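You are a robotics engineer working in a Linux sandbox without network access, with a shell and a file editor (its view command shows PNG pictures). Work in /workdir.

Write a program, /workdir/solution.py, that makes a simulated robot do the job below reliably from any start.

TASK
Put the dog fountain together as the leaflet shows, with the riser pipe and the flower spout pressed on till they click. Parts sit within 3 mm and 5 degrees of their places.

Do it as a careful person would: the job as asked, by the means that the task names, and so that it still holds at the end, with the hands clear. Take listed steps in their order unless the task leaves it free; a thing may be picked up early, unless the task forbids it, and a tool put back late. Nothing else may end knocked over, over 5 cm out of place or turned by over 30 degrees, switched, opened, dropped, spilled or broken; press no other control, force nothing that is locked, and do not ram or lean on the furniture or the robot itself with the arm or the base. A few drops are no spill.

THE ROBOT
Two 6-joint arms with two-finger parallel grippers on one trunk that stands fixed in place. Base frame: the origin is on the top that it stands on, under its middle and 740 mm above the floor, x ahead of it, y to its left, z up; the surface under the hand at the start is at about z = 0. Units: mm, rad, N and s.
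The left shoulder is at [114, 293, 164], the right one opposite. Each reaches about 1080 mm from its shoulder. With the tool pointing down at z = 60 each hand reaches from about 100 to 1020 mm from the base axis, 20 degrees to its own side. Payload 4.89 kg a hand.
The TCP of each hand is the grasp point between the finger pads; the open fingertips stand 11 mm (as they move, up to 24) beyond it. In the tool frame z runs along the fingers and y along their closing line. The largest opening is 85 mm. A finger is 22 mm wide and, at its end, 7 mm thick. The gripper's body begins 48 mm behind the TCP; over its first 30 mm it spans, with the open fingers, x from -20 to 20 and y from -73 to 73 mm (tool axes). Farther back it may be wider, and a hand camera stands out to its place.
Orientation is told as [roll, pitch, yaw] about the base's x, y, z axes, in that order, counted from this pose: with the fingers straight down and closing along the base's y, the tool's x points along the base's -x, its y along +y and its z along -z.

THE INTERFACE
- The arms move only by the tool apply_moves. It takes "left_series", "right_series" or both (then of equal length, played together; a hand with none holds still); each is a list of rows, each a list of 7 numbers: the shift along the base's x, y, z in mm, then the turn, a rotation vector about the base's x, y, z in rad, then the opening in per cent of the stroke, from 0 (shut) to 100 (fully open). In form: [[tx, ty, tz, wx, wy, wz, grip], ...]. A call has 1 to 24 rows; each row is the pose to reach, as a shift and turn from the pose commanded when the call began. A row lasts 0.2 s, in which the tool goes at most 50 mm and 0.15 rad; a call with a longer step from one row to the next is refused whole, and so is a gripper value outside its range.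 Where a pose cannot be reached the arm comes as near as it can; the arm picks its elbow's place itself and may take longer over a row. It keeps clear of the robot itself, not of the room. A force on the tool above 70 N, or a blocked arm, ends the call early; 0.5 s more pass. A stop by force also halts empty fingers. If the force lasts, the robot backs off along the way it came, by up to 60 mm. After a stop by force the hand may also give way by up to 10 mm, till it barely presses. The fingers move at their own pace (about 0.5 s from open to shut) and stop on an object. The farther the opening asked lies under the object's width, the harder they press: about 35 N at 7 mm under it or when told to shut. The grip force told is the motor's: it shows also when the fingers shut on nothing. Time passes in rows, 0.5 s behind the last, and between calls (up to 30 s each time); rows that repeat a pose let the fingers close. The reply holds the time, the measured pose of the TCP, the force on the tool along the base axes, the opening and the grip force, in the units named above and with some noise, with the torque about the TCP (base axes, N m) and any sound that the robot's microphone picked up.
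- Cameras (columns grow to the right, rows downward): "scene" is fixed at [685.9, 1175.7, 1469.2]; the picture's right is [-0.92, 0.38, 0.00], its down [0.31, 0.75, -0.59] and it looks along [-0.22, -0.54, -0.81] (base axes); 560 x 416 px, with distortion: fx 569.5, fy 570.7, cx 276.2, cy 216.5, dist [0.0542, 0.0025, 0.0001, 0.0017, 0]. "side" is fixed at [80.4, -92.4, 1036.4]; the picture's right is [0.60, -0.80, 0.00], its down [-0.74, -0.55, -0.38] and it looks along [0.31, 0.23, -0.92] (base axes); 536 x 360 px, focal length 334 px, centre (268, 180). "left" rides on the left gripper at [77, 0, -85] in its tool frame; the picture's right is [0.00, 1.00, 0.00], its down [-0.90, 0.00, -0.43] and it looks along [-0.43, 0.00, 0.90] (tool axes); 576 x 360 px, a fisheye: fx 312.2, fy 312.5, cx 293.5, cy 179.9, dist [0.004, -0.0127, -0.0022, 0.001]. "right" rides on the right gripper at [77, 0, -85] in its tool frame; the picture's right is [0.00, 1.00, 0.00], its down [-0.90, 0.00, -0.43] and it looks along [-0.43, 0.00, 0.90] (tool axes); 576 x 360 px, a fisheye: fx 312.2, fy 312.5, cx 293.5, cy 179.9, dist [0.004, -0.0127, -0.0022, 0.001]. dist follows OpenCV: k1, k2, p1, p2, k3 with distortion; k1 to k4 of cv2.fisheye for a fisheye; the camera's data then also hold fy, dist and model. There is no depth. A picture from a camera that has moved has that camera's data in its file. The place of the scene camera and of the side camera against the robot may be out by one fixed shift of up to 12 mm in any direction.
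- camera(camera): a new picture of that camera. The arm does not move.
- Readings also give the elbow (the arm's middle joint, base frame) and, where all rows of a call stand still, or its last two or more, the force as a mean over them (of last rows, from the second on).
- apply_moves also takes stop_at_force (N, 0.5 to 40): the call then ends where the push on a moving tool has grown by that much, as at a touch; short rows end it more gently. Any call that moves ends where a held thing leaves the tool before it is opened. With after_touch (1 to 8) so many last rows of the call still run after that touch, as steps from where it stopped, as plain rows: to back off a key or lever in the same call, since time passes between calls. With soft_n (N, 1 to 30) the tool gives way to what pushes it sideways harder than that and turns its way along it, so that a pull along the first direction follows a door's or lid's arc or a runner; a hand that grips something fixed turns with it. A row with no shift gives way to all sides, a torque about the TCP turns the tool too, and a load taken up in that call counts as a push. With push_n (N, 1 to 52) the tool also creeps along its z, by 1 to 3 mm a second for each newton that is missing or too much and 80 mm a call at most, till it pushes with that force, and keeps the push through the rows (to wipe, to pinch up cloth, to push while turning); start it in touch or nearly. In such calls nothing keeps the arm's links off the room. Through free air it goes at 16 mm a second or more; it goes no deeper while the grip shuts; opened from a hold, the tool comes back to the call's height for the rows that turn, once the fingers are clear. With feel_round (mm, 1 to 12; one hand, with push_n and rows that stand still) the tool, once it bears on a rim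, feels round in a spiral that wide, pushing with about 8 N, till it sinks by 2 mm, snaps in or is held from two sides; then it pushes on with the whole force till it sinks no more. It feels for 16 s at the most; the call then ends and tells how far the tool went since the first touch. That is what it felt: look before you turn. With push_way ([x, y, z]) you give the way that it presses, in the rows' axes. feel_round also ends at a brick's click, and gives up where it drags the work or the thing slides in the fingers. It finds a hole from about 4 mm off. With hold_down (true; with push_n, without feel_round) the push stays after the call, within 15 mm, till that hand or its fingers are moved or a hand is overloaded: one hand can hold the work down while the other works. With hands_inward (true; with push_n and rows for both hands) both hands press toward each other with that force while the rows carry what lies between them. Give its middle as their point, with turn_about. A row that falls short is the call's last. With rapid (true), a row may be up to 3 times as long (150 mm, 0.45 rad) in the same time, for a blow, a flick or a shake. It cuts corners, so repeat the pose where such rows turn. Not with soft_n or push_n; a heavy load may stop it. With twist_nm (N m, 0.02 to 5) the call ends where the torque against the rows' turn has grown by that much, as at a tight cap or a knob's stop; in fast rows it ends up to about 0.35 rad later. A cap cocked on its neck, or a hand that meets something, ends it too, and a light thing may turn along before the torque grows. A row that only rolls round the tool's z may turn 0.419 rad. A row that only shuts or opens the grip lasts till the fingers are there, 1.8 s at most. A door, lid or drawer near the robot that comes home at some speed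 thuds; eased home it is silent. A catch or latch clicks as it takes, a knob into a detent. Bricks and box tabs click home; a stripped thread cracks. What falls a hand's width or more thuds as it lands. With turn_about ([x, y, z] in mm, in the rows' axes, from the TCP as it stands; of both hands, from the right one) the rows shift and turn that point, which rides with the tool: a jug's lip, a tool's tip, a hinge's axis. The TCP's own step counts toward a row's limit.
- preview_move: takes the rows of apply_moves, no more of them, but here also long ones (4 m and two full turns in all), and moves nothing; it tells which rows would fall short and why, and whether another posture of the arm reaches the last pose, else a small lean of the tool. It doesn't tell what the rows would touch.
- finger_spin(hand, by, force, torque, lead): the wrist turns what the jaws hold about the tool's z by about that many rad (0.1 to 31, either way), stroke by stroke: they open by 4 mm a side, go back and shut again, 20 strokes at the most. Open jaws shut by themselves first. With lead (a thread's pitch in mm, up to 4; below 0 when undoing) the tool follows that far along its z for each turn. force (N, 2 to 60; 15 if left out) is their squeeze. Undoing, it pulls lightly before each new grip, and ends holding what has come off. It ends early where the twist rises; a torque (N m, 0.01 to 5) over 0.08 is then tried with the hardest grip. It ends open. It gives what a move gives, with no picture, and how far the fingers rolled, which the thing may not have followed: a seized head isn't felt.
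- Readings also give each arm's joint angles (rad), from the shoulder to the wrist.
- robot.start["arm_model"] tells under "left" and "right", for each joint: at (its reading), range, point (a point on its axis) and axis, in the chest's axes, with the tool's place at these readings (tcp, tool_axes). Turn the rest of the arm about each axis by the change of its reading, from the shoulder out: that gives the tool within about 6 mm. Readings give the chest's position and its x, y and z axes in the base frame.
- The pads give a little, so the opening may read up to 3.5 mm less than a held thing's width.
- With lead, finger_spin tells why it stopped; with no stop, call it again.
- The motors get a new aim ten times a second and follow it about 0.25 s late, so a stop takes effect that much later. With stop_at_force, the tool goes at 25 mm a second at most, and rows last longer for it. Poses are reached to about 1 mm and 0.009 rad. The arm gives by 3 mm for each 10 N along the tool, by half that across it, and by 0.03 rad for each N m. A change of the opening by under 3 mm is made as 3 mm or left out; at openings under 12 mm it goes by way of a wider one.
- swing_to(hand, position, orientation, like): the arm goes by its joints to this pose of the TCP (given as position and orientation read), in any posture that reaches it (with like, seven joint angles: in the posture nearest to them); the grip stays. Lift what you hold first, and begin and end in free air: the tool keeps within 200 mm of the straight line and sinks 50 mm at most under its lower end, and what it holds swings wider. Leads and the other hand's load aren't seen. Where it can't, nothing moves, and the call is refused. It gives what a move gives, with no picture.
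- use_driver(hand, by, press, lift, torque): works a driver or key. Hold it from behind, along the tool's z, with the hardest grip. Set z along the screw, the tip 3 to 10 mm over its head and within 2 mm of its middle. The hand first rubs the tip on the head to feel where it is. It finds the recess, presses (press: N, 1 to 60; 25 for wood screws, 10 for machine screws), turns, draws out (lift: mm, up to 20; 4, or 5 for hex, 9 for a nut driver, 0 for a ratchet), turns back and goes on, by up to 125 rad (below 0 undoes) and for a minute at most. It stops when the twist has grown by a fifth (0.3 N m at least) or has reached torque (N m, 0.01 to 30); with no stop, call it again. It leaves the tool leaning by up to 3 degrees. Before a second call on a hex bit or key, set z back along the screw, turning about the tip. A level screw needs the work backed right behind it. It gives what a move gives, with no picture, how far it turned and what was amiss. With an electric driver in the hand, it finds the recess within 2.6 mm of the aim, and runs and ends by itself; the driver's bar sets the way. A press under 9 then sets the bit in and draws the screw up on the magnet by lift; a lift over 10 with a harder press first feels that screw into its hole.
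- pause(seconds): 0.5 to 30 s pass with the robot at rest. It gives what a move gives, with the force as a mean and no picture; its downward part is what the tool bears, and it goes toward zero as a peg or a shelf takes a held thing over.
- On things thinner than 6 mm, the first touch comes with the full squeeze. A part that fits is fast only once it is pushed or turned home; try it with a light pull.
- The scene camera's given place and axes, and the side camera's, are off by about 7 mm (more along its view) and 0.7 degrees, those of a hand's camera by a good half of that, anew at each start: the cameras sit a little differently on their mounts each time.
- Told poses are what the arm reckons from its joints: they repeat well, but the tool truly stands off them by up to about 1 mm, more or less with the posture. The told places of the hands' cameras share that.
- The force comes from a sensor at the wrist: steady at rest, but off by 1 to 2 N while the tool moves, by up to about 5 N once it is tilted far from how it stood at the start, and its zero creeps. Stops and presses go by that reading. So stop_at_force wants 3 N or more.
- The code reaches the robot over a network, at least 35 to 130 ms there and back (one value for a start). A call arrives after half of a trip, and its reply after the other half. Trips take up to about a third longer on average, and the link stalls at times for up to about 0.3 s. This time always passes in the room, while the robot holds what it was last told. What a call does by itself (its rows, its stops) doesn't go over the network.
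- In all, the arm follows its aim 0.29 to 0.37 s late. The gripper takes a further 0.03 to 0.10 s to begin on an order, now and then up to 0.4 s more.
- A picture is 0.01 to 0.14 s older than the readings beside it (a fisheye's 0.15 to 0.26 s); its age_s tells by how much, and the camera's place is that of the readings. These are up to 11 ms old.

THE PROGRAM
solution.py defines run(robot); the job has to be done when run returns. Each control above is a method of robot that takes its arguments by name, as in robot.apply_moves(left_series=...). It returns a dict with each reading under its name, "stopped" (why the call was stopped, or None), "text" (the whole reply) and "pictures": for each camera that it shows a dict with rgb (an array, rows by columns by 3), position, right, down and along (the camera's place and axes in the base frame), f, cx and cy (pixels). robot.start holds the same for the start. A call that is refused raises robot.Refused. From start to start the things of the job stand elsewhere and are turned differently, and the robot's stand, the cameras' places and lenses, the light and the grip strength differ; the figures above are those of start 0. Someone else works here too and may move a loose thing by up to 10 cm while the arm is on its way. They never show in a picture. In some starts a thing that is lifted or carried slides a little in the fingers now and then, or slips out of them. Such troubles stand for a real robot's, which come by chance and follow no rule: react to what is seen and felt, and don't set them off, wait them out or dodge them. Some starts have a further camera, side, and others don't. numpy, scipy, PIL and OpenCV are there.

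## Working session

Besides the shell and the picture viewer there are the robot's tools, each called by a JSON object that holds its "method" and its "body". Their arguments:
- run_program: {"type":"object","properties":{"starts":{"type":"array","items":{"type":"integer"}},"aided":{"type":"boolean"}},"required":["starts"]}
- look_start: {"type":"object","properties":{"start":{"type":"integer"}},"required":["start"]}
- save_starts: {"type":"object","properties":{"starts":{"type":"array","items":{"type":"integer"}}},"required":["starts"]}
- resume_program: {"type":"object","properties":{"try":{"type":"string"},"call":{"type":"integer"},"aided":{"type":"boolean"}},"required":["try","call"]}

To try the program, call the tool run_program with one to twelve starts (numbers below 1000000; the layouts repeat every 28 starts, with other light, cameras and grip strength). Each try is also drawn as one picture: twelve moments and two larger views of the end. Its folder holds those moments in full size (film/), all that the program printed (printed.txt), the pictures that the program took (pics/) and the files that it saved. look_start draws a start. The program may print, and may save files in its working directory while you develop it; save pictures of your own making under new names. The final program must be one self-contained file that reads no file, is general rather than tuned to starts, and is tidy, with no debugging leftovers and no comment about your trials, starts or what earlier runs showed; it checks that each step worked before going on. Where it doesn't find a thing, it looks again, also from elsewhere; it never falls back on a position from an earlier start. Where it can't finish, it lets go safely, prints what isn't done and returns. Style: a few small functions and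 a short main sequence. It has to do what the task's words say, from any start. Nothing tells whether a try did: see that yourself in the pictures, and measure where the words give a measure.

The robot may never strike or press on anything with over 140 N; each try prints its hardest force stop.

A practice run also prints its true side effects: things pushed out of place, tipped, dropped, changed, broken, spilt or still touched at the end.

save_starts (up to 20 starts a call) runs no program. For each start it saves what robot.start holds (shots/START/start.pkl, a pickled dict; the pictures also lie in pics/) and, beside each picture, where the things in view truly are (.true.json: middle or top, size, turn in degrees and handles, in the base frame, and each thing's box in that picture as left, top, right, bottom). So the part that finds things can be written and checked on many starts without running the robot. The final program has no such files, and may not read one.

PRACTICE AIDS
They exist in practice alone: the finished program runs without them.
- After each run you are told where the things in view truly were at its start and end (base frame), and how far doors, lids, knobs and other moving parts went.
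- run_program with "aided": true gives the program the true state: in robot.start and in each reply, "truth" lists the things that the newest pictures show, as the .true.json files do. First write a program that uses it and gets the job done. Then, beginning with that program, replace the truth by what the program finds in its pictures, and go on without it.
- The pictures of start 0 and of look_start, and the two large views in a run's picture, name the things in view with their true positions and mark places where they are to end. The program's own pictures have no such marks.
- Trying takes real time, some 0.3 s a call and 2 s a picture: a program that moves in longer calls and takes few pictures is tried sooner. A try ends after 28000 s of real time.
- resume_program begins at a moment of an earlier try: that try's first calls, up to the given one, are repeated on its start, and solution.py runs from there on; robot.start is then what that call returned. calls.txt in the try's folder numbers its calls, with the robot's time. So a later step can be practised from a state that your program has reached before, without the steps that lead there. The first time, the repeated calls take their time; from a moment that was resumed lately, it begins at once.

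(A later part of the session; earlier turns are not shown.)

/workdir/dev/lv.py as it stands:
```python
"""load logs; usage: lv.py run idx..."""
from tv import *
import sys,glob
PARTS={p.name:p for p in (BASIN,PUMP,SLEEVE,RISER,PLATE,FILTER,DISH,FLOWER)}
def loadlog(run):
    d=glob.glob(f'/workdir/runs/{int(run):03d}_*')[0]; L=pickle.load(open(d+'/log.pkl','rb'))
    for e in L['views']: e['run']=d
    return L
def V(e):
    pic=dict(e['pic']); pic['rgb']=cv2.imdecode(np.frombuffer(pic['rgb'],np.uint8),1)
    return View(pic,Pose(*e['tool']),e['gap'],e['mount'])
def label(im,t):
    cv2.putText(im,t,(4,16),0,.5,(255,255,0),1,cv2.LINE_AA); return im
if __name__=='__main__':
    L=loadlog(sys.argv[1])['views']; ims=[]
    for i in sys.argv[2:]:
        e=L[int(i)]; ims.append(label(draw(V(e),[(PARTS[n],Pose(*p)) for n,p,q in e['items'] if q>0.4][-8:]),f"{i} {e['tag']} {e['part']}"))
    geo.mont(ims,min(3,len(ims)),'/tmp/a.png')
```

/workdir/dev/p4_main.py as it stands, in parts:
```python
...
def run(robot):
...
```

{"method": "run_program", "body": {"starts": [0,1,2,3,4,5], "aided": true}}

```text
start 0: the program ran to its end; ended at 377 s after 240 calls; force stops 0; side effects: none; picture: runs/009_start0/film.png
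truly, at the start (base frame, mm): fountain basin middle [298.0, 142.0, 39.0], turned -91.0 degrees; cordless pump middle [284.0, 578.0, 21.0], turned -66.0 degrees; foam sleeve middle [403.0, 575.0, 11.0], turned -102.0 degrees; filter plate middle [295.0, 385.0, 11.0], turned -70.0 degrees; carbon filter middle [481.0, 182.0, 9.0], turned 8.0 degrees; carbon filter middle [452.0, -31.0, 9.0], turned 23.0 degrees; drinking dish middle [298.0, -91.0, 11.0], turned -90.0 degrees; riser pipe middle [375.0, -235.0, 33.0], turned 145.0 degrees; flower spout middle [477.0, -250.0, 17.0], turned -145.0 degrees; leaflet middle [639.0, 125.0, 133.0], turned -93.0 degrees; clay flowerpot middle [665.0, 730.0, 44.0], turned 180.0 degrees; clay flowerpot middle [675.0, -410.0, 44.0], turned 180.0 degrees
truly, at the end (base frame, mm): fountain basin middle [298.0, 142.0, 39.0], turned -91.0 degrees; cordless pump middle [299.0, 142.0, 30.0], turned -121.0 degrees; foam sleeve middle [298.0, 142.0, 26.0], turned -105.0 degrees; filter plate middle [298.0, 142.0, 56.0], turned -89.0 degrees; carbon filter middle [299.0, 91.0, 57.0], turned 91.0 degrees; carbon filter middle [298.0, 194.0, 57.0], turned -90.0 degrees; drinking dish middle [299.0, 143.0, 81.0], turned -88.0 degrees; riser pipe middle [299.0, 142.0, 72.0], turned 163.0 degrees; flower spout middle [299.0, 142.0, 112.0], turned -149.0 degrees; clay flowerpot middle [675.0, -410.0, 44.0], turned 180.0 degrees
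.     -0.43    0.  ] gap 57.2 [([477.0, -250.0, 17.0], -145.0, 0, [0.0, 33.0])]
      fit flower spout [ 478.1  -249.81    0.  ] yaw 0.609 tilt 0.000 q 0.88 in hand [ 0.13  0.04 36.  ] 0.000
 [222] look 72 pick_up right t=350.6 at [ 478.2  -249.9    36.2    -0.43    0.  ] gap 43.5 [([478.0, -250.0, 17.0], -145.0, 0, [0.0, 33.0])]
      fit flower spout [ 478.44 -249.07    0.  ] yaw 0.606 tilt 0.000 q 0.85 in hand [ 0.13  0.85 36.2 ] 0.000
 [225] look 73 sight_fountain right t=356.1 at [299.3  141.9  161.2    0.01  -0.01] gap 43.5 [([299.0, 142.0, 141.0], -120.0, 0, [125.0, 158.0])]
      search 73 drinking dish [([300.3, 142.8], -0.0, 0.44)] 0.0s
      search 73 drinking dish [([300.3, 142.8], -0.0, 0.44)] 0.3s
 [226] look 74 sight_fountain right t=356.1 at [299.3  141.9  161.2    0.01  -0.01] gap 43.5 [([299.0, 142.0, 141.0], -120.0, 0, [125.0, 158.0])]
      search 74 drinking dish [([300.2, 142.9], -0.0, 0.47)] 0.0s
      search 74 drinking dish [([300.2, 142.9], -0.0, 0.47)] 0.3s
 [228] look 75 sight_fountain right t=358.7 at [299.7  112.2  191.2    0.01  -0.  ] gap 43.5 [([299.0, 112.0, 171.0], -120.0, 0, [155.0, 188.0])]
      search 75 drinking dish [([300.2, 142.6], -0.0, 0.47)] 0.0s
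      search 75 drinking dish [([300.2, 142.6], -0.0, 0.47)] 0.3s
 [230] look 76 sight_fountain right t=360.7 at [300.    81.8  240.9    0.01  -0.  ] gap 43.5 [([299.0, 82.0, 221.0], -120.0, 0, [205.0, 238.0])]
      search 76 drinking dish [([300.0, 142.0], -0.0, 0.72)] 0.0s
 [232] look 77 put_in right t=363.3 at [299.7  141.1  150.9   -0.5   -0.01] gap 43.5 [([299.0, 141.0, 131.0], -149.0, 0, [115.0, 148.0])]
      fit flower spout [300.02 141.62 115.01] yaw 0.536 tilt 0.006 q 0.82 in hand [ 0.16  0.54 35.89] 0.000
      fit flower spout [299.71 141.76 115.29] yaw 0.536 tilt 0.003 q 0.78 in hand [ 0.48  0.51 35.61] -0.004
 [234] move t=366.8 {'stop_at_force': 6.0} at [299.4  141.7  132.5   -0.51  -0.  ] gap 43.5 F [-1.3 -0.2  1.8] ['stopped in row 7 (right hand): touch']
   stopped over the seat by 1.61 off [-0.43  0.26]
 [235] move t=368.4 {'stop_at_force': 15} at [299.5  142.3  131.6   -0.51  -0.  ] gap 43.5 F [-1.4 -0.2 -0.2] ['heard: snap', 'stopped in row 4 (right hand): touch']
 [239] look 78 put_in right t=373.0 at [299.   141.9  197.1   -0.51  -0.  ] gap 85.2 [([299.0, 142.0, 112.0], -149.0, 0, [95.0, 128.0])]
      fit flower spout [299.73 142.51  95.48] yaw 1.578 tilt 0.010 q 0.97 in hand [ -0.14   0.89 101.62] -0.011
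   check [-0.22  0.52  0.48] 0.01 0.98

start 1: the program ran to its end; ended at 123 s after 73 calls; force stops 0; side effects: df pump is still touched; picture: runs/009_start1/film.png
truly, at the start (base frame, mm): fountain basin middle [254.0, 143.0, 39.0], turned -99.0 degrees; cordless pump middle [267.0, 536.0, 21.0], turned -119.0 degrees; foam sleeve middle [427.0, 553.0, 11.0], turned -55.0 degrees; filter plate middle [274.0, 384.0, 11.0], turned -78.0 degrees; carbon filter middle [452.0, 315.0, 9.0], turned -1.0 degrees; carbon filter middle [430.0, -42.0, 9.0], turned -14.0 degrees; drinking dish middle [266.0, -98.0, 11.0], turned -90.0 degrees; riser pipe middle [327.0, -280.0, 33.0], turned 151.0 degrees; flower spout middle [399.0, -278.0, 17.0], turned 152.0 degrees; leaflet middle [626.0, 215.0, 133.0], turned -95.0 degrees; clay flowerpot middle [665.0, 730.0, 44.0], turned 180.0 degrees; clay flowerpot middle [675.0, -410.0, 44.0], turned 180.0 degrees
truly, at the end (base frame, mm): fountain basin middle [254.0, 143.0, 39.0], turned -99.0 degrees; cordless pump middle [257.0, 143.0, 44.0], turned -148.0 degrees; foam sleeve middle [427.0, 553.0, 11.0], turned -55.0 degrees; filter plate middle [274.0, 384.0, 11.0], turned -78.0 degrees; carbon filter middle [452.0, 315.0, 9.0], turned -1.0 degrees; carbon filter middle [430.0, -42.0, 9.0], turned -14.0 degrees; drinking dish middle [266.0, -98.0, 11.0], turned -90.0 degrees; riser pipe middle [327.0, -280.0, 33.0], turned 151.0 degrees; flower spout middle [399.0, -278.0, 17.0], turned 152.0 degrees; leaflet middle [626.0, 215.0, 133.0], turned -95.0 degrees; clay flowerpot middle [675.0, -410.0, 44.0], turned 180.0 degrees
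 yaw -0.512 tilt 0.146 q 0.79 in hand [-2.1   0.37 33.75] 0.261
 [51] move t=99.1 {'stop_at_force': 6.0} at [259.5  143.2   46.7    0.     0.26] gap 40.0 F [0.  0.6 0.8] ['stopped in row 5 (left hand): touch']
   stopped over the seat by 4.55 off [0.17 0.34]
 [54] look 21 sight_fountain left t=102.0 at [258.8  142.7  157.8    0.     0.26] gap 39.6 [([256.0, 143.0, 143.0], -148.0, 8, [119.0, 168.0])]
      search 21 basin [([252.7, 143.2], -0.0, 0.99)] 0.0s
 [56] look 22 put_in left t=103.8 at [259.3  143.2   58.2    0.     0.26] gap 39.6 [([256.0, 143.0, 44.0], -148.0, 8, [19.0, 69.0])]
      fit pump [252.66 143.36  24.89] yaw -0.516 tilt 0.002 q 0.75 in hand [-2.08  0.25 33.9 ] 0.260
      fit pump [247.42 143.87  31.58] yaw -0.515 tilt 0.045 q 0.70 in hand [ 4.69  0.78 28.77] 0.214
 [58] move t=106.6 {'stop_at_force': 6.0} at [259.3  143.1   46.8    0.     0.26] gap 39.6 F [0.1 0.9 0.9] ['stopped in row 5 (left hand): touch']
   stopped over the seat by 4.5 off [-0.1   0.17]
 [61] look 23 sight_fountain left t=109.5 at [259.6  142.5  158.     0.     0.26] gap 39.6 [([257.0, 142.0, 144.0], -148.0, 8, [119.0, 168.0])]
      search 23 basin [([252.8, 142.9], -0.0, 0.97)] 0.0s
 [63] look 24 put_in left t=111.3 at [259.9  142.5   58.     0.     0.26] gap 39.6 [([257.0, 142.0, 44.0], -148.0, 8, [19.0, 68.0])]
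      fit pump [253.22 142.89  24.55] yaw -0.515 tilt 0.004 q 0.64 in hand [-2.08  0.48 34.05] 0.255
      fit pump [252.92 142.95  27.55] yaw -0.514 tilt 0.090 q 0.77 in hand [-1.02  0.54 31.22] 0.347
 [65] move t=114.4 {'stop_at_force': 6.0} at [259.8  142.7   46.7    0.     0.26] gap 39.6 F [0.5 0.9 1.1] ['stopped in row 5 (left hand): touch']
   stopped over the seat by 4.23 off [0.39 0.24]
 [68] look 25 sight_fountain left t=117.3 at [259.4  142.6  158.5    0.01   0.26] gap 39.6 [([256.0, 143.0, 144.0], -148.0, 8, [120.0, 169.0])]
      search 25 basin [([252.6, 143.1], -0.0, 0.99)] 0.0s
 [70] look 26 put_in left t=119.1 at [259.3  142.7   58.5    0.     0.26] gap 39.6 [([256.0, 143.0, 44.0], -148.0, 8, [19.0, 69.0])]
      fit pump [252.64 142.91  25.06] yaw -0.515 tilt 0.003 q 0.71 in hand [-2.09  0.31 34.03] 0.260
      fit pump [247.36 143.55  31.6 ] yaw -0.515 tilt 0.057 q 0.71 in hand [ 4.67  0.96 29.05] 0.202
 [72] move t=122.0 {'stop_at_force': 6.0} at [259.3  142.6   46.5    0.     0.26] gap 39.6 F [0.3 0.5 1.3] ['stopped in row 5 (left hand): touch']
   stopped over the seat by 4.07 off [-0.03 -0.23]
Not finished: the pump does not go in.

start 2: the program ran to its end; ended at 217 s after 142 calls; force stops 0; side effects: none; picture: runs/009_start2/film.png
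truly, at the start (base frame, mm): fountain basin middle [276.0, 143.0, 39.0], turned -84.0 degrees; cordless pump middle [195.0, 557.0, 21.0], turned -75.0 degrees; foam sleeve middle [442.0, 517.0, 11.0], turned -78.0 degrees; filter plate middle [273.0, 382.0, 11.0], turned -94.0 degrees; carbon filter middle [449.0, 258.0, 9.0], turned -7.0 degrees; carbon filter middle [491.0, 148.0, 9.0], turned 2.0 degrees; drinking dish middle [259.0, -87.0, 11.0], turned -86.0 degrees; riser pipe middle [236.0, -270.0, 33.0], turned -147.0 degrees; flower spout middle [443.0, -220.0, 17.0], turned 161.0 degrees; leaflet middle [639.0, 145.0, 133.0], turned -89.0 degrees
truly, at the end (base frame, mm): fountain basin middle [276.0, 143.0, 39.0], turned -84.0 degrees; cordless pump middle [276.0, 142.0, 30.0], turned -121.0 degrees; foam sleeve middle [276.0, 142.0, 26.0], turned -75.0 degrees; filter plate middle [272.0, 377.0, 11.0], turned -90.0 degrees; carbon filter middle [449.0, 258.0, 9.0], turned -7.0 degrees; carbon filter middle [491.0, 148.0, 9.0], turned 2.0 degrees; drinking dish middle [259.0, -87.0, 11.0], turned -86.0 degrees; riser pipe middle [276.0, 142.0, 72.0], turned 171.0 degrees; flower spout middle [443.0, -220.0, 17.0], turned 161.0 degrees; leaflet middle [639.0, 145.0, 133.0], turned -89.0 degrees; clay flowerpot middle [675.0, -410.0, 44.0], turned 180.0 degrees
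8   94.3    0.     0.01] gap 15.5 F [0.  0.2 1.1] ['stopped in row 7 (right hand): touch']
   stopped over the seat by 2.82 off [-0.53 -0.12]
 [113] move t=173.9 {'stop_at_force': 15} at [278.1  142.1   93.4    0.     0.01] gap 15.5 F [ 0.4 -0.3 -0.5] ['heard: snap', 'stopped in row 4 (right hand): touch']
 [117] look 39 put_in right t=178.4 at [278.4  141.3  158.8    0.     0.02] gap 85.0 [([276.0, 142.0, 72.0], 171.0, 0, [39.0, 105.0])]
      fit riser pipe [276.31 143.04  39.77] yaw 1.571 tilt 0.014 q 1.00 in hand [  0.18   1.51 119.05] 0.029
   check [ 0.53 -0.21  0.77] 0.014 1.0
===== filter plate
 [124] look 40 pick_up left t=185.6 at [277.6  380.7  100.1   -0.18   0.12] gap 85.3 [([273.0, 382.0, 11.0], -94.0, 0, [0.0, 22.0])]
      search 40 filter plate [([275.1, 381.7], 1.238, 0.66), ([286.5, 381.2], 1.571, 0.43)] 0.2s
      search 40 filter plate [([275.1, 381.7], 1.238, 0.66), ([286.5, 381.2], 1.571, 0.43)] 4.6s
 [126] look 41 last_seen left t=193.1 at [370.4  460.   319.6    0.     0.45] gap 85.3 [([273.0, 382.0, 11.0], -94.0, 0, [0.0, 22.0])]
      search 41 filter plate [([274.6, 381.8], 1.504, 0.99), ([271.1, 114.8], 0.68, 0.41), ([256.4, 382.1], 1.572, 0.4)] 8.6s
 [132] look 42 pick_up left t=204.6 at [276.9  381.    99.8   -0.17   0.12] gap 85.3 [([273.0, 382.0, 11.0], -94.0, 0, [0.0, 22.0])]
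      search 42 filter plate [([275.0, 381.3], 1.503, 0.99)] 0.3s
 [135] look 43 pick_up left t=209.7 at [276.6  381.    35.    -0.17   0.12] gap 40.0 [([273.0, 382.0, 11.0], -94.0, 0, [0.0, 22.0])]
      fit filter plate [275.02 381.36   0.  ] yaw 1.500 tilt 0.000 q 0.90 in hand [-2.72  0.39 34.93] 0.124
 [137] look 44 pick_up left t=211.3 at [276.5  381.    35.1   -0.17   0.12] gap 31.7 [([273.0, 382.0, 11.0], -94.0, 0, [0.0, 22.0])]
      fit filter plate [274.97 381.16   0.  ] yaw 1.502 tilt 0.000 q 0.93 in hand [-2.81  0.14 35.02] 0.124
 [138] move t=213.2 {} at [276.6  381.1  122.7   -0.17   0.12] gap 0.0 F [0.8 0.7 0.1] ['stopped in row 5 (left hand): the held thing left the tool; the commanded pose is now the measured one']
 [140] look 45 sight_fountain left t=215.2 at [277.6  277.7  159.9   -0.     0.13] gap 0.0 [([272.0, 377.0, 11.0], -90.0, 0, [0.0, 22.0])]
      search 45 basin [([276.4, 142.7], -0.0, 1.0), ([276.4, 142.7], -0.0, 1.0), ([276.4, 142.7], -0.0, 0.98)] 0.0s
 [142] look 46 put_in left t=217.2 at [277.7  142.7  149.5   -0.1    0.13] gap 0.0 [([272.0, 377.0, 11.0], -90.0, 0, [0.0, 22.0])]
Not finished: the filter plate was lost.

start 3: the program ran to its end; ended at 126 s after 68 calls; force stops 0; side effects: none; picture: runs/009_start3/film.png
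truly, at the start (base frame, mm): fountain basin middle [254.0, 129.0, 39.0], turned -89.0 degrees; cordless pump middle [228.0, 553.0, 21.0], turned -86.0 degrees; foam sleeve middle [449.0, 507.0, 11.0], turned -83.0 degrees; filter plate middle [269.0, 386.0, 11.0], turned -74.0 degrees; carbon filter middle [432.0, 279.0, 9.0], turned -4.0 degrees; carbon filter middle [413.0, 87.0, 9.0], turned -21.0 degrees; drinking dish middle [274.0, -94.0, 11.0], turned -95.0 degrees; riser pipe middle [207.0, -247.0, 33.0], turned 146.0 degrees; flower spout middle [384.0, -262.0, 17.0], turned 178.0 degrees; leaflet middle [628.0, 244.0, 133.0], turned -99.0 degrees; clay flowerpot middle [665.0, 730.0, 44.0], turned -180.0 degrees
truly, at the end (base frame, mm): fountain basin middle [254.0, 129.0, 39.0], turned -89.0 degrees; cordless pump middle [254.0, 129.0, 30.0], turned -120.0 degrees; foam sleeve middle [449.0, 507.0, 11.0], turned -80.0 degrees; filter plate middle [269.0, 386.0, 11.0], turned -74.0 degrees; carbon filter middle [432.0, 279.0, 9.0], turned -4.0 degrees; carbon filter middle [413.0, 87.0, 9.0], turned -21.0 degrees; drinking dish middle [274.0, -94.0, 11.0], turned -95.0 degrees; riser pipe middle [207.0, -247.0, 33.0], turned 146.0 degrees; flower spout middle [384.0, -262.0, 17.0], turned 178.0 degrees; leaflet middle [628.0, 244.0, 133.0], turned -99.0 degrees; clay flowerpot middle [675.0, -410.0, 44.0], turned -180.0 degrees
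 -0.94 35.98] 0.115
 [47] look 19 sight_fountain left t=97.5 at [256.3  129.   160.8   -0.     0.12] gap 39.6 [([254.0, 129.0, 146.0], -120.0, 0, [125.0, 167.0])]
      search 19 basin [([254.0, 128.3], -0.0, 1.0)] 0.0s
 [49] look 20 put_in left t=99.4 at [256.2  129.4   61.1   -0.     0.12] gap 39.6 [([254.0, 129.0, 46.0], -120.0, 0, [25.0, 67.0])]
      fit pump [254.53 128.41  25.28] yaw -0.672 tilt 0.008 q 0.70 in hand [-2.52 -0.88 35.78] 0.110
      fit pump [254.97 128.51  24.48] yaw -0.672 tilt 0.021 q 0.76 in hand [-3.05 -0.78 36.52] 0.097
 [51] move t=102.6 {'stop_at_force': 6.0} at [255.3  129.    45.2   -0.     0.11] gap 39.6 F [0.6 0.1 0.9] ['stopped in row 6 (left hand): touch']
   stopped over the seat by 0.36 off [-0.16 -0.18]
 [55] look 21 put_in left t=107.4 at [255.1  129.2  110.2   -0.     0.11] gap 85.1 [([254.0, 129.0, 30.0], -120.0, 0, [9.0, 51.0])]
      fit pump [252.59 129.22  10.14] yaw 1.572 tilt 0.062 q 0.70 in hand [-8.39  0.01 99.74] 0.067
   check [-1.45  0.93  1.14] 0.062 0.7
===== foam sleeve
 [58] look 22 pick_up left t=111.6 at [451.5 508.   90.4  -0.   -0. ] gap 85.1 [([449.0, 507.0, 11.0], -83.0, 0, [0.0, 22.0])]
      search 22 foam sleeve [([449.9, 506.4], -0.0, 0.99), ([449.3, 507.4], -0.0, 0.44)] 0.0s
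 [61] look 23 pick_up left t=116.7 at [450.3 506.6  26.   -0.   -0. ] gap 70.3 [([449.0, 507.0, 11.0], -83.0, 0, [0.0, 22.0])]
      fit foam sleeve [449.66 506.47   0.  ] yaw -0.000 tilt 0.000 q 0.99 in hand [ 0.69 -0.21 26.  ] -0.002
 [62] move t=118.5 {} at [450.2 506.4  25.2  -0.   -0. ] gap 54.0 F [ 0.6 -0.2  0.1] ['stopped in row 3 (left hand): the held thing left the tool; the commanded pose is now the measured one']
 [63] look 24 pick_up left t=118.5 at [450.2 506.4  25.2  -0.   -0. ] gap 54.0 [([449.0, 507.0, 11.0], -81.0, 0, [0.0, 22.0])]
      fit foam sleeve [449.67 505.4    0.  ] yaw -0.000 tilt 0.000 q 0.91 in hand [ 0.57 -1.05 25.2 ] -0.002
 [66] look 25 sight_fountain left t=123.8 at [254.4 129.8 150.6  -0.   -0. ] gap 52.9 [([449.0, 507.0, 11.0], -80.0, 0, [0.0, 22.0])]
      search 25 basin [([254.0, 128.0], -0.0, 0.98)] 0.0s
 [68] look 26 put_in left t=125.5 at [254.  129.   86.1  -0.   -0. ] gap 52.9 [([449.0, 507.0, 11.0], -80.0, 0, [0.0, 22.0])]
      fit foam sleeve [253.41 128.37  62.77] yaw -0.000 tilt 0.006 q 0.05 in hand [ 0.63 -0.68 23.32] 0.004
      fit foam sleeve [253.68 127.91  67.55] yaw -0.000 tilt 0.100 q 0.09 in hand [ 0.35 -1.13 18.54] 0.098
Not finished: the foam sleeve was lost.

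start 4: the program ran to its end; ended at 285 s after 192 calls; force stops 0; side effects: df filter0 is still touched; picture: runs/009_start4/film.png
truly, at the start (base frame, mm): fountain basin middle [284.0, 143.0, 39.0], turned -95.0 degrees; cordless pump middle [154.0, 560.0, 21.0], turned -112.0 degrees; foam sleeve middle [362.0, 561.0, 11.0], turned -80.0 degrees; filter plate middle [295.0, 385.0, 11.0], turned -70.0 degrees; carbon filter middle [452.0, 325.0, 9.0], turned 10.0 degrees; carbon filter middle [446.0, 83.0, 9.0], turned -18.0 degrees; drinking dish middle [273.0, -92.0, 11.0], turned -89.0 degrees; riser pipe middle [275.0, -251.0, 33.0], turned 149.0 degrees; flower spout middle [440.0, -269.0, 17.0], turned -169.0 degrees; leaflet middle [618.0, 110.0, 133.0], turned -83.0 degrees
truly, at the end (base frame, mm): fountain basin middle [284.0, 143.0, 39.0], turned -95.0 degrees; cordless pump middle [284.0, 143.0, 30.0], turned -169.0 degrees; foam sleeve middle [284.0, 143.0, 26.0], turned -75.0 degrees; filter plate middle [285.0, 143.0, 56.0], turned -89.0 degrees; carbon filter middle [285.0, 92.0, 75.0], turned 92.0 degrees; carbon filter middle [446.0, 83.0, 9.0], turned -18.0 degrees; drinking dish middle [273.0, -92.0, 11.0], turned -89.0 degrees; riser pipe middle [284.0, 143.0, 72.0], turned 112.0 degrees; flower spout middle [440.0, -269.0, 17.0], turned -169.0 degrees; leaflet middle [618.0, 110.0, 133.0], turned -83.0 degrees; clay flowerpot middle [675.0, -410.0, 44.0], turned 180.0 degrees
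6.0, 143.0]), ([446.0, 83.0, 9.0], -18.0, 0, [0.0, 17.0])]
      search 56 filter plate [([284.8, 143.2], 1.601, 0.68), ([295.6, 134.0], 1.537, 0.43)] 0.3s
 [175] look 57 put_in left t=264.5 at [285.6   91.8   92.4    1.6   -0.01] gap 66.0 [([286.0, 91.0, 75.0], 92.0, 0, [66.0, 83.0]), ([446.0, 83.0, 9.0], -18.0, 0, [0.0, 17.0])]
      fit carbon filter [286.85  91.03  65.29] yaw 1.595 tilt 0.010 q 0.80 in hand [ 1.1  -1.07 27.11] -0.004
      fit carbon filter [286.84  90.25  66.  ] yaw 1.596 tilt 0.008 q 0.79 in hand [ 1.87 -1.04 26.39] -0.016
 [177] move t=267.5 {'stop_at_force': 6.0} at [285.5   91.8   81.3    1.6   -0.01] gap 66.0 F [0.  0.2 1.1] ['stopped in row 5 (left hand): touch']
   stopped over the seat by 6.19 off [ 0.21 -0.35]
 [180] look 58 sight_fountain left t=270.6 at [283.2  143.8  151.7    1.57  -0.01] gap 66.0 [([284.0, 143.0, 134.0], 90.0, 0, [125.0, 142.0]), ([446.0, 83.0, 9.0], -18.0, 0, [0.0, 17.0])]
      search 58 filter plate [([285.0, 143.3], 1.601, 0.68)] 0.3s
 [182] look 59 put_in left t=272.7 at [286.    92.3   92.3    1.6   -0.01] gap 66.0 [([286.0, 92.0, 74.0], 92.0, 0, [66.0, 83.0]), ([446.0, 83.0, 9.0], -18.0, 0, [0.0, 17.0])]
      fit carbon filter [287.11  91.27  65.57] yaw 1.597 tilt 0.001 q 0.82 in hand [ 1.31 -1.07 26.72] -0.010
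      fit carbon filter [287.12  90.85  65.91] yaw 1.597 tilt 0.009 q 0.79 in hand [ 1.72 -1.07 26.37] -0.018
 [184] move t=275.7 {'stop_at_force': 6.0} at [286.1   92.    81.5    1.6   -0.02] gap 66.0 F [-0.2  0.1  1.4] ['stopped in row 5 (left hand): touch']
   stopped over the seat by 6.77 off [ 0.61 -0.31]
 [187] look 60 sight_fountain left t=278.7 at [283.8  143.8  151.9    1.57  -0.02] gap 66.0 [([284.0, 143.0, 134.0], 90.0, 0, [125.0, 143.0]), ([446.0, 83.0, 9.0], -18.0, 0, [0.0, 17.0])]
      search 60 filter plate [([285.1, 143.2], 1.599, 0.69)] 0.2s
 [189] look 61 put_in left t=280.8 at [285.1   92.3   91.4    1.6   -0.02] gap 66.0 [([285.0, 92.0, 74.0], 92.0, 0, [65.0, 82.0]), ([446.0, 83.0, 9.0], -18.0, 0, [0.0, 17.0])]
      fit carbon filter [286.36  91.34  65.15] yaw 1.597 tilt 0.003 q 0.80 in hand [ 1.41 -1.23 26.23] -0.013
      fit carbon filter [286.36  91.16  65.3 ] yaw 1.597 tilt 0.001 q 0.79 in hand [ 1.6  -1.23 26.08] -0.017
 [191] move t=283.8 {'stop_at_force': 6.0} at [285.2   92.5   81.2    1.6   -0.02] gap 66.0 F [0.5 0.8 0.9] ['stopped in row 4 (left hand): touch']
   stopped over the seat by 6.95 off [-0.11  0.22]
Not finished: the carbon filter does not go in.

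start 5: the program ran to its end; ended at 124 s after 76 calls; force stops 0; side effects: df pump is still touched; picture: runs/009_start5/film.png
truly, at the start (base frame, mm): fountain basin middle [296.0, 143.0, 39.0], turned -85.0 degrees; cordless pump middle [202.0, 559.0, 21.0], turned -81.0 degrees; foam sleeve middle [461.0, 447.0, 11.0], turned -106.0 degrees; filter plate middle [256.0, 380.0, 11.0], turned -70.0 degrees; carbon filter middle [431.0, 323.0, 9.0], turned -39.0 degrees; carbon filter middle [495.0, 24.0, 9.0], turned -6.0 degrees; drinking dish middle [288.0, -93.0, 11.0], turned -85.0 degrees; riser pipe middle [122.0, -110.0, 33.0], turned -169.0 degrees; flower spout middle [481.0, -240.0, 17.0], turned -172.0 degrees; leaflet middle [645.0, 131.0, 133.0], turned -87.0 degrees; clay flowerpot middle [665.0, 730.0, 44.0], turned 180.0 degrees
truly, at the end (base frame, mm): fountain basin middle [296.0, 143.0, 39.0], turned -85.0 degrees; cordless pump middle [305.0, 143.0, 47.0], turned -120.0 degrees; foam sleeve middle [461.0, 447.0, 11.0], turned -106.0 degrees; filter plate middle [256.0, 380.0, 11.0], turned -70.0 degrees; carbon filter middle [431.0, 323.0, 9.0], turned -39.0 degrees; carbon filter middle [495.0, 24.0, 9.0], turned -6.0 degrees; drinking dish middle [288.0, -93.0, 11.0], turned -85.0 degrees; riser pipe middle [122.0, -110.0, 33.0], turned -169.0 degrees; flower spout middle [481.0, -240.0, 17.0], turned -172.0 degrees; leaflet middle [645.0, 131.0, 133.0], turned -87.0 degrees; clay flowerpot middle [675.0, -410.0, 44.0], turned 180.0 degrees
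11  27.46] yaw -0.776 tilt 0.120 q 0.81 in hand [-3.82 -0.59 33.77] 0.353
 [54] move t=100.6 {'stop_at_force': 6.0} at [302.8  142.9   46.7    0.     0.35] gap 39.6 F [0.2 1.1 1.1] ['stopped in row 4 (left hand): touch']
   stopped over the seat by 4.69 off [-0.13  0.  ]
 [57] look 21 sight_fountain left t=103.6 at [302.4  143.   158.6    0.     0.35] gap 39.6 [([297.0, 143.0, 143.0], -121.0, 6, [120.0, 167.0])]
      search 21 basin [([294.6, 142.1], -0.0, 0.99)] 0.0s
 [59] look 22 put_in left t=105.4 at [302.6  142.9   58.3    0.     0.35] gap 39.6 [([298.0, 143.0, 43.0], -121.0, 6, [20.0, 67.0])]
      fit pump [294.73 142.19  25.69] yaw -0.778 tilt 0.007 q 0.53 in hand [-3.83 -0.73 33.33] 0.355
      fit pump [290.41 142.1   32.84] yaw -0.778 tilt 0.006 q 0.79 in hand [ 2.7 -0.8 28.1] 0.347
 [61] move t=108.0 {'stop_at_force': 6.0} at [304.7  142.8   49.8    0.     0.36] gap 39.6 F [-3.8  1.1  3.6] ['stopped in row 3 (left hand): touch']
   stopped over the seat by 15.29 off [-2.   -0.07]
 [64] look 23 sight_fountain left t=111.0 at [307.3  142.8  150.2   -0.01   0.33] gap 39.6 [([302.0, 143.0, 135.0], -121.0, 3, [113.0, 158.0])]
      search 23 basin [([294.7, 141.8], -0.0, 1.0)] 0.0s
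 [66] look 24 put_in left t=112.8 at [307.8  142.3   51.5   -0.01   0.33] gap 39.6 [([303.0, 142.0, 37.0], -121.0, 2, [15.0, 58.0])]
      fit pump [296.13 141.99  26.  ] yaw -0.786 tilt 0.022 q 0.51 in hand [ 2.72 -0.33 27.91] 0.354
      fit pump [290.19 142.17  29.6 ] yaw -0.774 tilt 0.225 q 0.66 in hand [ 9.51 -0.2  26.45] 0.107
 [68] move t=115.5 {'stop_at_force': 6.0} at [307.4 142.   51.1  -0.    0.1] gap 39.6 F [0.1 0.6 2.1] ['stopped in row 3 (left hand): touch']
   stopped over the seat by 16.83 off [0.39 0.04]
 [71] look 25 sight_fountain left t=118.5 at [307.1 142.1 150.1  -0.    0.1] gap 39.6 [([305.0, 142.0, 134.0], -120.0, 11, [109.0, 160.0])]
      search 25 basin [([294.8, 142.2], -0.0, 1.0)] 0.0s
 [73] look 26 put_in left t=120.3 at [307.9 142.2  51.   -0.    0.1] gap 39.6 [([306.0, 142.0, 36.0], -120.0, 11, [10.0, 61.0])]
      fit pump [295.93 141.63  26.37] yaw -0.781 tilt 0.011 q 0.53 in hand [ 9.52 -0.59 25.68] 0.107
      fit pump [299.63 141.78  24.63] yaw -0.774 tilt 0.164 q 0.48 in hand [ 5.68 -0.43 27.05] 0.261
 [75] move t=122.8 {'stop_at_force': 6.0} at [308.  142.1  51.   -0.    0.1] gap 39.6 F [ 0.7 -0.1  1.9] ['stopped in row 3 (left hand): touch']
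   stopped over the seat by 17.49 off [ 0.99 -0.66]
Not finished: the pump does not go in.
```

```bash
cd /workdir/dev; python - <<'EOF'
s=open('lv.py').read()
s=s.replace("d=glob.glob(f'/workdir/runs/{int(run):03d}_*')[0];","run=str(run).split('.'); d=glob.glob(f'/workdir/runs/{int(run[0]):03d}_start'+(run[1] if len(run)>1 else '*'))[0];")
open('lv.py','w').write(s)
EOF
for s in 1 5; do echo "#### $s"; grep -E "mount" ../runs/009_start$s/printed.txt; sed -n '/===== pump/,$p' ../runs/009_start$s/printed.txt | head -24 | cut -c1-200; done; echo; sed -n '/===== pump/,/===== filter plate/p' ../runs/009_start2/printed.txt | cut -c1-200;  grep mount ../runs/009_start[0234]/printed.txt
```

```text
#### 1
   mount [-2.66 -0.34 -1.67 -5.38  4.13 -7.67] [253.39 142.45   0.  ] [0.83, 0.96, 0.91, 1.0, 0.92, 0.96, 0.92] [([254.0, 143.0, 39.0], -99.0, 0, [0.0, 78.0])]
   mount [ 7.1   2.54  6.32 -6.92 12.8   4.68] [252.84 143.24   0.  ] [0.88, 0.94, 0.91, 0.99, 0.82, 0.9, 0.92] [([254.0, 143.0, 39.0], -99.0, 0, [0.0, 78.0])]
===== pump
 [39] look 16 pick_up left t=82.6 at [267.1  537.7  100.6    0.52   0.12] gap 85.2 [([267.0, 536.0, 21.0], -119.0, 0, [0.0, 42.0])]
      search 16 pump [([266.0, 535.4], -0.0, 0.73), ([254.7, 529.8], -0.0, 0.46), ([269.8, 520.4], -0.0, 0.42)] 0.1s
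 [42] look 17 pick_up left t=87.4 at [267.8  536.3   35.2    0.52   0.12] gap 54.4 [([267.0, 536.0, 21.0], -119.0, 0, [0.0, 42.0])]
      fit pump [265.65 535.41   0.  ] yaw -0.000 tilt 0.000 q 0.71 in hand [-1.89  0.29 35.22] 0.119
 [44] look 18 pick_up left t=89.0 at [267.8  536.2   35.4    0.52   0.12] gap 40.0 [([267.0, 536.0, 21.0], -119.0, 0, [0.0, 42.0])]
      fit pump [265.67 535.42   0.  ] yaw -0.000 tilt 0.000 q 0.76 in hand [-1.98  0.41 35.41] 0.119
 [47] look 19 sight_fountain left t=94.2 at [255.   142.6  160.6    0.     0.12] gap 40.0 [([254.0, 143.0, 146.0], -148.0, 0, [125.0, 167.0])]
      search 19 basin [([252.7, 143.2], -0.0, 1.0)] 0.0s
 [49] look 20 put_in left t=96.0 at [254.7  143.1   60.7    0.     0.12] gap 40.0 [([254.0, 143.0, 46.0], -148.0, 0, [25.0, 67.0])]
      fit pump [252.7  143.07  24.89] yaw -0.517 tilt 0.005 q 0.55 in hand [-2.13  0.08 35.8 ] 0.120
      fit pump [252.92 143.36  26.93] yaw -0.512 tilt 0.146 q 0.79 in hand [-2.1   0.37 33.75] 0.261
 [51] move t=99.1 {'stop_at_force': 6.0} at [259.5  143.2   46.7    0.     0.26] gap 40.0 F [0.  0.6 0.8] ['stopped in row 5 (left hand): touch']
   stopped over the seat by 4.55 off [0.17 0.34]
 [54] look 21 sight_fountain left t=102.0 at [258.8  142.7  157.8    0.     0.26] gap 39.6 [([256.0, 143.0, 143.0], -148.0, 8, [119.0, 168.0])]
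      search 21 basin [([252.7, 143.2], -0.0, 0.99)] 0.0s
 [56] look 22 put_in left t=103.8 at [259.3  143.2   58.2    0.     0.26] gap 39.6 [([256.0, 143.0, 44.0], -148.0, 8, [19.0, 69.0])]
      fit pump [252.66 143.36  24.89] yaw -0.516 tilt 0.002 q 0.75 in hand [-2.08  0.25 33.9 ] 0.260
      fit pump [247.42 143.87  31.58] yaw -0.515 tilt 0.045 q 0.70 in hand [ 4.69  0.78 28.77] 0.214
 [58] move t=106.6 {'stop_at_force': 6.0} at [259.3  143.1   46.8    0.     0.26] gap 39.6 F [0.1 0.9 0.9] ['stopped in row 5 (left hand): touch']
   stopped over the seat by 4.5 off [-0.1   0.17]
 [61] look 23 sight_fountain left t=109.5 at [259.6  142.5  158.     0.     0.26] gap 39.6 [([257.0, 142.0, 144.0], -148.0, 8, [119.0, 168.0])]
      search 23 basin [([252.8, 142.9], -0.0, 0.97)] 0.0s
 [63] look 24 put_in left t=111.3 at [259.9  142.5   58.     0.     0.26] gap 39.6 [([257.0, 142.0, 44.0], -148.0, 8, [19.0, 68.0])]
#### 5
   mount [ 4.48 -1.11  1.54 -7.29  3.43 -3.79] [295.38 141.91   0.  ] [0.8, 0.97, 0.91, 0.97, 0.92, 0.91, 0.94] [([296.0, 143.0, 39.0], -85.0, 0, [0.0, 78.0])]
   mount [ 2.05 -4.62  5.41 -0.46 -0.63 -2.11] [295.06 142.16   0.  ] [0.99, 0.96, 0.93, 0.95, 0.93, 0.87, 0.94] [([296.0, 143.0, 39.0], -85.0, 0, [0.0, 78.0])]
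===== pump
 [42] look 16 pick_up left t=83.8 at [204.4  561.9  101.8    0.78   0.24] gap 85.1 [([202.0, 559.0, 21.0], -81.0, 0, [0.0, 42.0])]
      search 16 pump [([202.0, 558.0], -0.0, 0.97)] 0.0s
 [45] look 17 pick_up left t=88.7 at [205.2  561.    36.4    0.78   0.24] gap 54.4 [([202.0, 559.0, 21.0], -81.0, 0, [0.0, 42.0])]
      fit pump [202.06 557.62   0.  ] yaw -0.000 tilt 0.000 q 0.88 in hand [-4.14 -0.05 36.46] 0.239
 [47] look 18 pick_up left t=90.3 at [205.2  561.    36.5    0.78   0.24] gap 40.0 [([203.0, 558.0, 21.0], -81.0, 0, [0.0, 42.0])]
      fit pump [202.22 557.53   0.  ] yaw -0.000 tilt 0.000 q 0.69 in hand [-4.14 -0.22 36.55] 0.237
 [50] look 19 sight_fountain left t=96.0 at [300.   142.3  161.1    0.     0.24] gap 40.0 [([297.0, 142.0, 146.0], -125.0, 0, [125.0, 167.0])]
      search 19 basin [([294.8, 142.3], -0.0, 0.96)] 0.0s
 [52] look 20 put_in left t=97.8 at [299.4  142.7   61.2   -0.     0.23] gap 39.6 [([296.0, 143.0, 46.0], -121.0, 0, [25.0, 67.0])]
      fit pump [295.25 141.89  25.05] yaw -0.780 tilt 0.005 q 0.63 in hand [-4.34 -0.81 36.13] 0.232
      fit pump [295.29 142.11  27.46] yaw -0.776 tilt 0.120 q 0.81 in hand [-3.82 -0.59 33.77] 0.353
 [54] move t=100.6 {'stop_at_force': 6.0} at [302.8  142.9   46.7    0.     0.35] gap 39.6 F [0.2 1.1 1.1] ['stopped in row 4 (left hand): touch']
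   stopped over the seat by 4.69 off [-0.13  0.  ]
 [57] look 21 sight_fountain left t=103.6 at [302.4  143.   158.6    0.     0.35] gap 39.6 [([297.0, 143.0, 143.0], -121.0, 6, [120.0, 167.0])]
      search 21 basin [([294.6, 142.1], -0.0, 0.99)] 0.0s
 [59] look 22 put_in left t=105.4 at [302.6  142.9   58.3    0.     0.35] gap 39.6 [([298.0, 143.0, 43.0], -121.0, 6, [20.0, 67.0])]
      fit pump [294.73 142.19  25.69] yaw -0.778 tilt 0.007 q 0.53 in hand [-3.83 -0.73 33.33] 0.355
      fit pump [290.41 142.1   32.84] yaw -0.778 tilt 0.006 q 0.79 in hand [ 2.7 -0.8 28.1] 0.347
 [61] move t=108.0 {'stop_at_force': 6.0} at [304.7  142.8   49.8    0.     0.36] gap 39.6 F [-3.8  1.1  3.6] ['stopped in row 3 (left hand): touch']
   stopped over the seat by 15.29 off [-2.   -0.07]
 [64] look 23 sight_fountain left t=111.0 at [307.3  142.8  150.2   -0.01   0.33] gap 39.6 [([302.0, 143.0, 135.0], -121.0, 3, [113.0, 158.0])]
      search 23 basin [([294.7, 141.8], -0.0, 1.0)] 0.0s
 [66] look 24 put_in left t=112.8 at [307.8  142.3   51.5   -0.01   0.33] gap 39.6 [([303.0, 142.0, 37.0], -121.0, 2, [15.0, 58.0])]

===== pump
 [42] look 16 pick_up left t=82.1 at [199.8  559.6  101.5    0.79   0.24] gap 85.3 [([195.0, 557.0, 21.0], -75.0, 0, [0.0, 42.0])]
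      search 16 pump [([196.2, 557.4], -0.0, 0.98)] 0.0s
 [45] look 17 pick_up left t=86.9 at [198.8  560.5   36.1    0.79   0.24] gap 54.4 [([195.0, 557.0, 21.0], -75.0, 0, [0.0, 42.0])]
      fit pump [196.07 557.22   0.  ] yaw -0.000 tilt 0.000 q 0.92 in hand [-4.42 -0.39 36.08] 0.239
 [47] look 18 pick_up left t=88.4 at [198.9  560.5   36.3    0.79   0.24] gap 39.6 [([195.0, 557.0, 21.0], -75.0, 0, [0.0, 42.0])]
      fit pump [196.58 556.77   0.  ] yaw -0.000 tilt 0.000 q 0.82 in hand [-4.37 -1.   36.29] 0.237
 [50] look 19 sight_fountain left t=94.2 at [280.5  143.   160.8   -0.     0.24] gap 39.6 [([276.0, 144.0, 145.0], -120.0, 0, [124.0, 166.0])]
      search 19 basin [([276.2, 141.7], -0.0, 1.0)] 0.0s
 [52] look 20 put_in left t=96.1 at [280.9  142.9   61.1   -0.     0.24] gap 39.6 [([276.0, 144.0, 46.0], -120.0, 0, [25.0, 67.0])]
      fit pump [276.63 142.77  24.67] yaw -0.785 tilt 0.005 q 0.61 in hand [-4.4  -0.2  36.42] 0.232
      fit pump [270.04 141.94  33.72] yaw -0.784 tilt 0.061 q 0.70 in hand [ 4.13 -1.02 29.16] 0.176
 [54] move t=99.2 {'stop_at_force': 6.0} at [280.5  141.7   45.6   -0.     0.23] gap 39.6 F [1.3 0.5 0.6] ['stopped in row 6 (left hand): touch']
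   stopped over the seat by 0.15 off [ 0.16 -0.16]
 [58] look 21 put_in left t=103.6 at [280.1  141.9  110.2   -0.     0.23] gap 85.3 [([276.0, 142.0, 30.0], -120.0, 0, [9.0, 51.0])]
      fit pump [274.58 142.98  11.21] yaw 1.572 tilt 0.074 q 0.80 in hand [-17.19   1.46  97.63] 0.178
   check [-1.67  1.31  2.21] 0.074 0.8
===== foam sleeve
 [61] look 22 pick_up left t=107.4 at [445.5 516.9  90.8  -0.   -0. ] gap 85.3 [([442.0, 517.0, 11.0], -78.0, 0, [0.0, 22.0])]
      search 22 foam sleeve [([443.9, 517.0], -0.0, 0.97)] 0.1s
 [64] look 23 pick_up left t=112.2 at [443.8 516.9  25.6  -0.   -0. ] gap 70.6 [([442.0, 517.0, 11.0], -78.0, 0, [0.0, 22.0])]
      fit foam sleeve [443.78 516.68   0.  ] yaw -0.000 tilt 0.000 q 0.99 in hand [ 0.07 -0.12 25.6 ] -0.002
 [65] move t=113.8 {} at [443.7 516.9  25.8  -0.   -0. ] gap 53.3 F [0.4 0.1 0.3] ['stopped in row 3 (left hand): the held thing left the tool; the commanded pose is now the measured one']
 [66] look 24 pick_up left t=113.8 at [443.7 516.9  25.8  -0.   -0. ] gap 53.3 [([442.0, 517.0, 11.0], -76.0, 0, [0.0, 22.0])]
      fit foam sleeve [443.7 516.1   0. ] yaw -0.000 tilt 0.000 q 0.89 in hand [ 0.05 -0.67 25.8 ] -0.002
 [69] look 25 sight_fountain left t=118.8 at [275.6 142.4 150.3  -0.    0. ] gap 54.0 [([275.0, 143.0, 135.0], -75.0, 0, [124.0, 146.0])]
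      search 25 basin [([276.6, 141.6], -0.0, 1.0)] 0.0s
 [71] look 26 put_in left t=120.3 at [277.  142.1  86.5  -0.    0. ] gap 54.0 [([276.0, 143.0, 71.0], -75.0, 0, [60.0, 82.0])]
      fit foam sleeve [277.03 141.73  59.8 ] yaw 0.000 tilt 0.002 q 0.98 in hand [-0.03 -0.19 26.7 ] 0.001
      fit foam sleeve [277.12 141.73  59.71] yaw 0.000 tilt 0.003 q 0.98 in hand [-0.12 -0.18 26.79] 0.003
   stopped over the seat by -3.1 off [0.44 0.01]
 [77] look 27 put_in left t=129.5 at [276.3 141.7 103.4  -0.    0. ] gap 85.3 [([276.0, 143.0, 26.0], -75.0, 0, [15.0, 37.0])]
      fit foam sleeve [277.18 141.67  14.13] yaw 1.571 tilt 0.002 q 1.00 in hand [-0.88  0.6  89.27] -0.001
   check [ 0.63  0.07 -0.87] 0.002 1.0
===== riser pipe
 [81] look 28 pick_up right t=135.8 at [ 237.1 -268.2  119.2    0.7    0. ] gap 85.3 [([236.0, -270.0, 33.0], -147.0, 0, [0.0, 66.0])]
      search 28 riser pipe [([235.7, -269.0], -0.0, 0.83)] 0.0s
 [84] look 29 pick_up right t=140.6 at [ 235.4 -269.3   54.1    0.7    0. ] gap 29.9 [([236.0, -270.0, 33.0], -147.0, 0, [0.0, 66.0])]
      fit riser pipe [ 236.85 -267.85    0.  ] yaw -0.000 tilt 0.000 q 0.40 in hand [-2.05  0.18 54.1 ] 0.000
 [88] look 30 pick_up right t=143.4 at [ 235.8  -268.4   119.1     0.71    0.  ] gap 85.3 [([236.0, -270.0, 33.0], -147.0, 0, [0.0, 66.0])]
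      search 30 riser pipe [([235.9, -268.8], -0.0, 0.85)] 0.1s
 [91] look 31 pick_up right t=148.3 at [ 236.2  -268.9    54.4     0.71    0.  ] gap 30.2 [([236.0, -270.0, 33.0], -147.0, 0, [0.0, 66.0])]
      fit riser pipe [ 236.91 -267.55    0.  ] yaw -0.000 tilt 0.000 q 0.45 in hand [-1.41  0.56 54.4 ] 0.000
 [94] look 32 pick_up right t=149.9 at [ 236.1  -268.9   119.2     0.71    0.  ] gap 30.2 [([236.0, -270.0, 33.0], -147.0, 0, [0.0, 66.0])]
      search 32 riser pipe [([235.9, -268.8], -0.0, 0.85)] 0.1s
 [97] look 33 pick_up right t=154.8 at [ 236.2  -268.8    54.2     0.71    0.  ] gap 30.2 [([236.0, -270.0, 33.0], -147.0, 0, [0.0, 66.0])]
      fit riser pipe [ 236.82 -267.82    0.  ] yaw -0.000 tilt 0.000 q 0.47 in hand [-1.11  0.34 54.2 ] 0.000
 [100] look 34 pick_up right t=156.3 at [ 235.8  -268.8   119.2     0.71    0.  ] gap 30.2 [([236.0, -270.0, 33.0], -147.0, 0, [0.0, 66.0])]
      search 34 riser pipe [([236.1, -269.0], -0.0, 0.87)] 0.0s
 [103] look 35 pick_up right t=161.1 at [ 235.9  -268.7    54.2     0.71    0.  ] gap 30.2 [([236.0, -270.0, 33.0], -147.0, 0, [0.0, 66.0])]
      fit riser pipe [ 236.93 -267.91    0.  ] yaw -0.000 tilt 0.000 q 0.53 in hand [-1.29 -0.08 54.2 ] 0.000
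 [105] look 36 pick_up right t=162.7 at [ 235.9  -268.7    54.2     0.71    0.  ] gap 15.5 [([236.0, -269.0, 33.0], -148.0, 0, [0.0, 66.0])]
      fit riser pipe [ 236.58 -267.35    0.  ] yaw -0.000 tilt 0.000 q 0.55 in hand [-1.4   0.58 54.2 ] 0.000
 [108] look 37 sight_fountain right t=167.7 at [274.8  141.5  179.5    0.01  -0.  ] gap 15.5 [([275.0, 141.0, 158.0], 172.0, 0, [125.0, 192.0])]
      search 37 basin [([275.8, 143.2], -0.0, 0.96)] 0.0s
 [110] look 38 put_in right t=169.2 at [274.8  142.3  114.9    0.01  -0.  ] gap 15.5 [([274.0, 142.0, 94.0], 172.0, 0, [61.0, 127.0])]
      fit riser pipe [276.19 143.67  58.88] yaw -0.707 tilt 0.004 q 0.60 in hand [-1.29  1.08 56.03] 0.000
      fit riser pipe [273.18 143.89  62.39] yaw -0.707 tilt 0.018 q 0.90 in hand [ 1.72  1.33 52.52] 0.016
 [112] move t=172.5 {'stop_at_force': 6.0} at [277.8  141.8   94.3    0.     0.01] gap 15.5 F [0.  0.2 1.1] ['stopped in row 7 (right hand): touch']
   stopped over the seat by 2.82 off [-0.53 -0.12]
 [113] move t=173.9 {'stop_at_force': 15} at [278.1  142.1   93.4    0.     0.01] gap 15.5 F [ 0.4 -0.3 -0.5] ['heard: snap', 'stopped in row 4 (right hand): touch']
 [117] look 39 put_in right t=178.4 at [278.4  141.3  158.8    0.     0.02] gap 85.0 [([276.0, 142.0, 72.0], 171.0, 0, [39.0, 105.0])]
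      fit riser pipe [276.31 143.04  39.77] yaw 1.571 tilt 0.014 q 1.00 in hand [  0.18   1.51 119.05] 0.029
   check [ 0.53 -0.21  0.77] 0.014 1.0
===== filter plate
../runs/009_start0/printed.txt:   mount [-8.19  3.2  -2.65 -5.49  4.22  1.75] [299.52 142.1    0.  ] [0.79, 0.96, 0.94, 0.97, 0.89, 0.98, 0.99] [([298.0, 142.0, 39.0], -91.0, 0, [0.0, 78.0])]
../runs/009_start0/printed.txt:   mount [-2.54 -3.82  8.05 -2.16 -4.4   3.71] [298.09 141.53   0.  ] [0.99, 0.93, 0.92, 0.97, 0.91, 0.89, 0.96] [([298.0, 142.0, 39.0], -91.0, 0, [0.0, 78.0])]
../runs/009_start2/printed.txt:   mount [  0.01  -2.48  -0.66 -12.52   2.8  -10.15] [275.83 143.75   0.  ] [0.79, 0.91, 0.92, 0.99, 0.9, 0.94, 0.97] [([276.0, 143.0, 39.0], -84.0, 0, [0.0, 78.0])]
../runs/009_start2/printed.txt:   mount [-0.18 -0.77 -6.88 -5.16  1.92  6.34] [276.35 141.89   0.  ] [1.0, 0.94, 0.91, 0.99, 0.88, 0.92, 0.93] [([276.0, 143.0, 39.0], -84.0, 0, [0.0, 78.0])]
../runs/009_start3/printed.txt:   mount [-0.44 -0.74 -3.97 -6.15  3.93 -1.94] [254.66 129.09   0.  ] [0.81, 0.94, 0.92, 1.0, 0.95, 0.96, 0.93] [([254.0, 129.0, 39.0], -89.0, 0, [0.0, 78.0])]
../runs/009_start3/printed.txt:   mount [-2.24 -2.82 -1.58 -5.8   5.31  5.96] [254.13 128.02   0.  ] [0.93, 0.94, 0.96, 0.97, 0.92, 0.93, 0.91] [([254.0, 129.0, 39.0], -89.0, 0, [0.0, 78.0])]
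../runs/009_start4/printed.txt:   mount [-0.5   4.11  8.01 -4.19 -2.81 -9.71] [285.6  143.04   0.  ] [0.82, 0.91, 0.91, 0.94, 0.92, 0.91, 0.93] [([284.0, 143.0, 39.0], -95.0, 0, [0.0, 78.0])]
../runs/009_start4/printed.txt:   mount [ 0.11  0.18 -6.69  0.49  1.16 -1.26] [284.47 142.22   0.  ] [0.96, 0.94, 0.92, 0.95, 0.87, 0.91, 0.95] [([284.0, 143.0, 39.0], -95.0, 0, [0.0, 78.0])]
```

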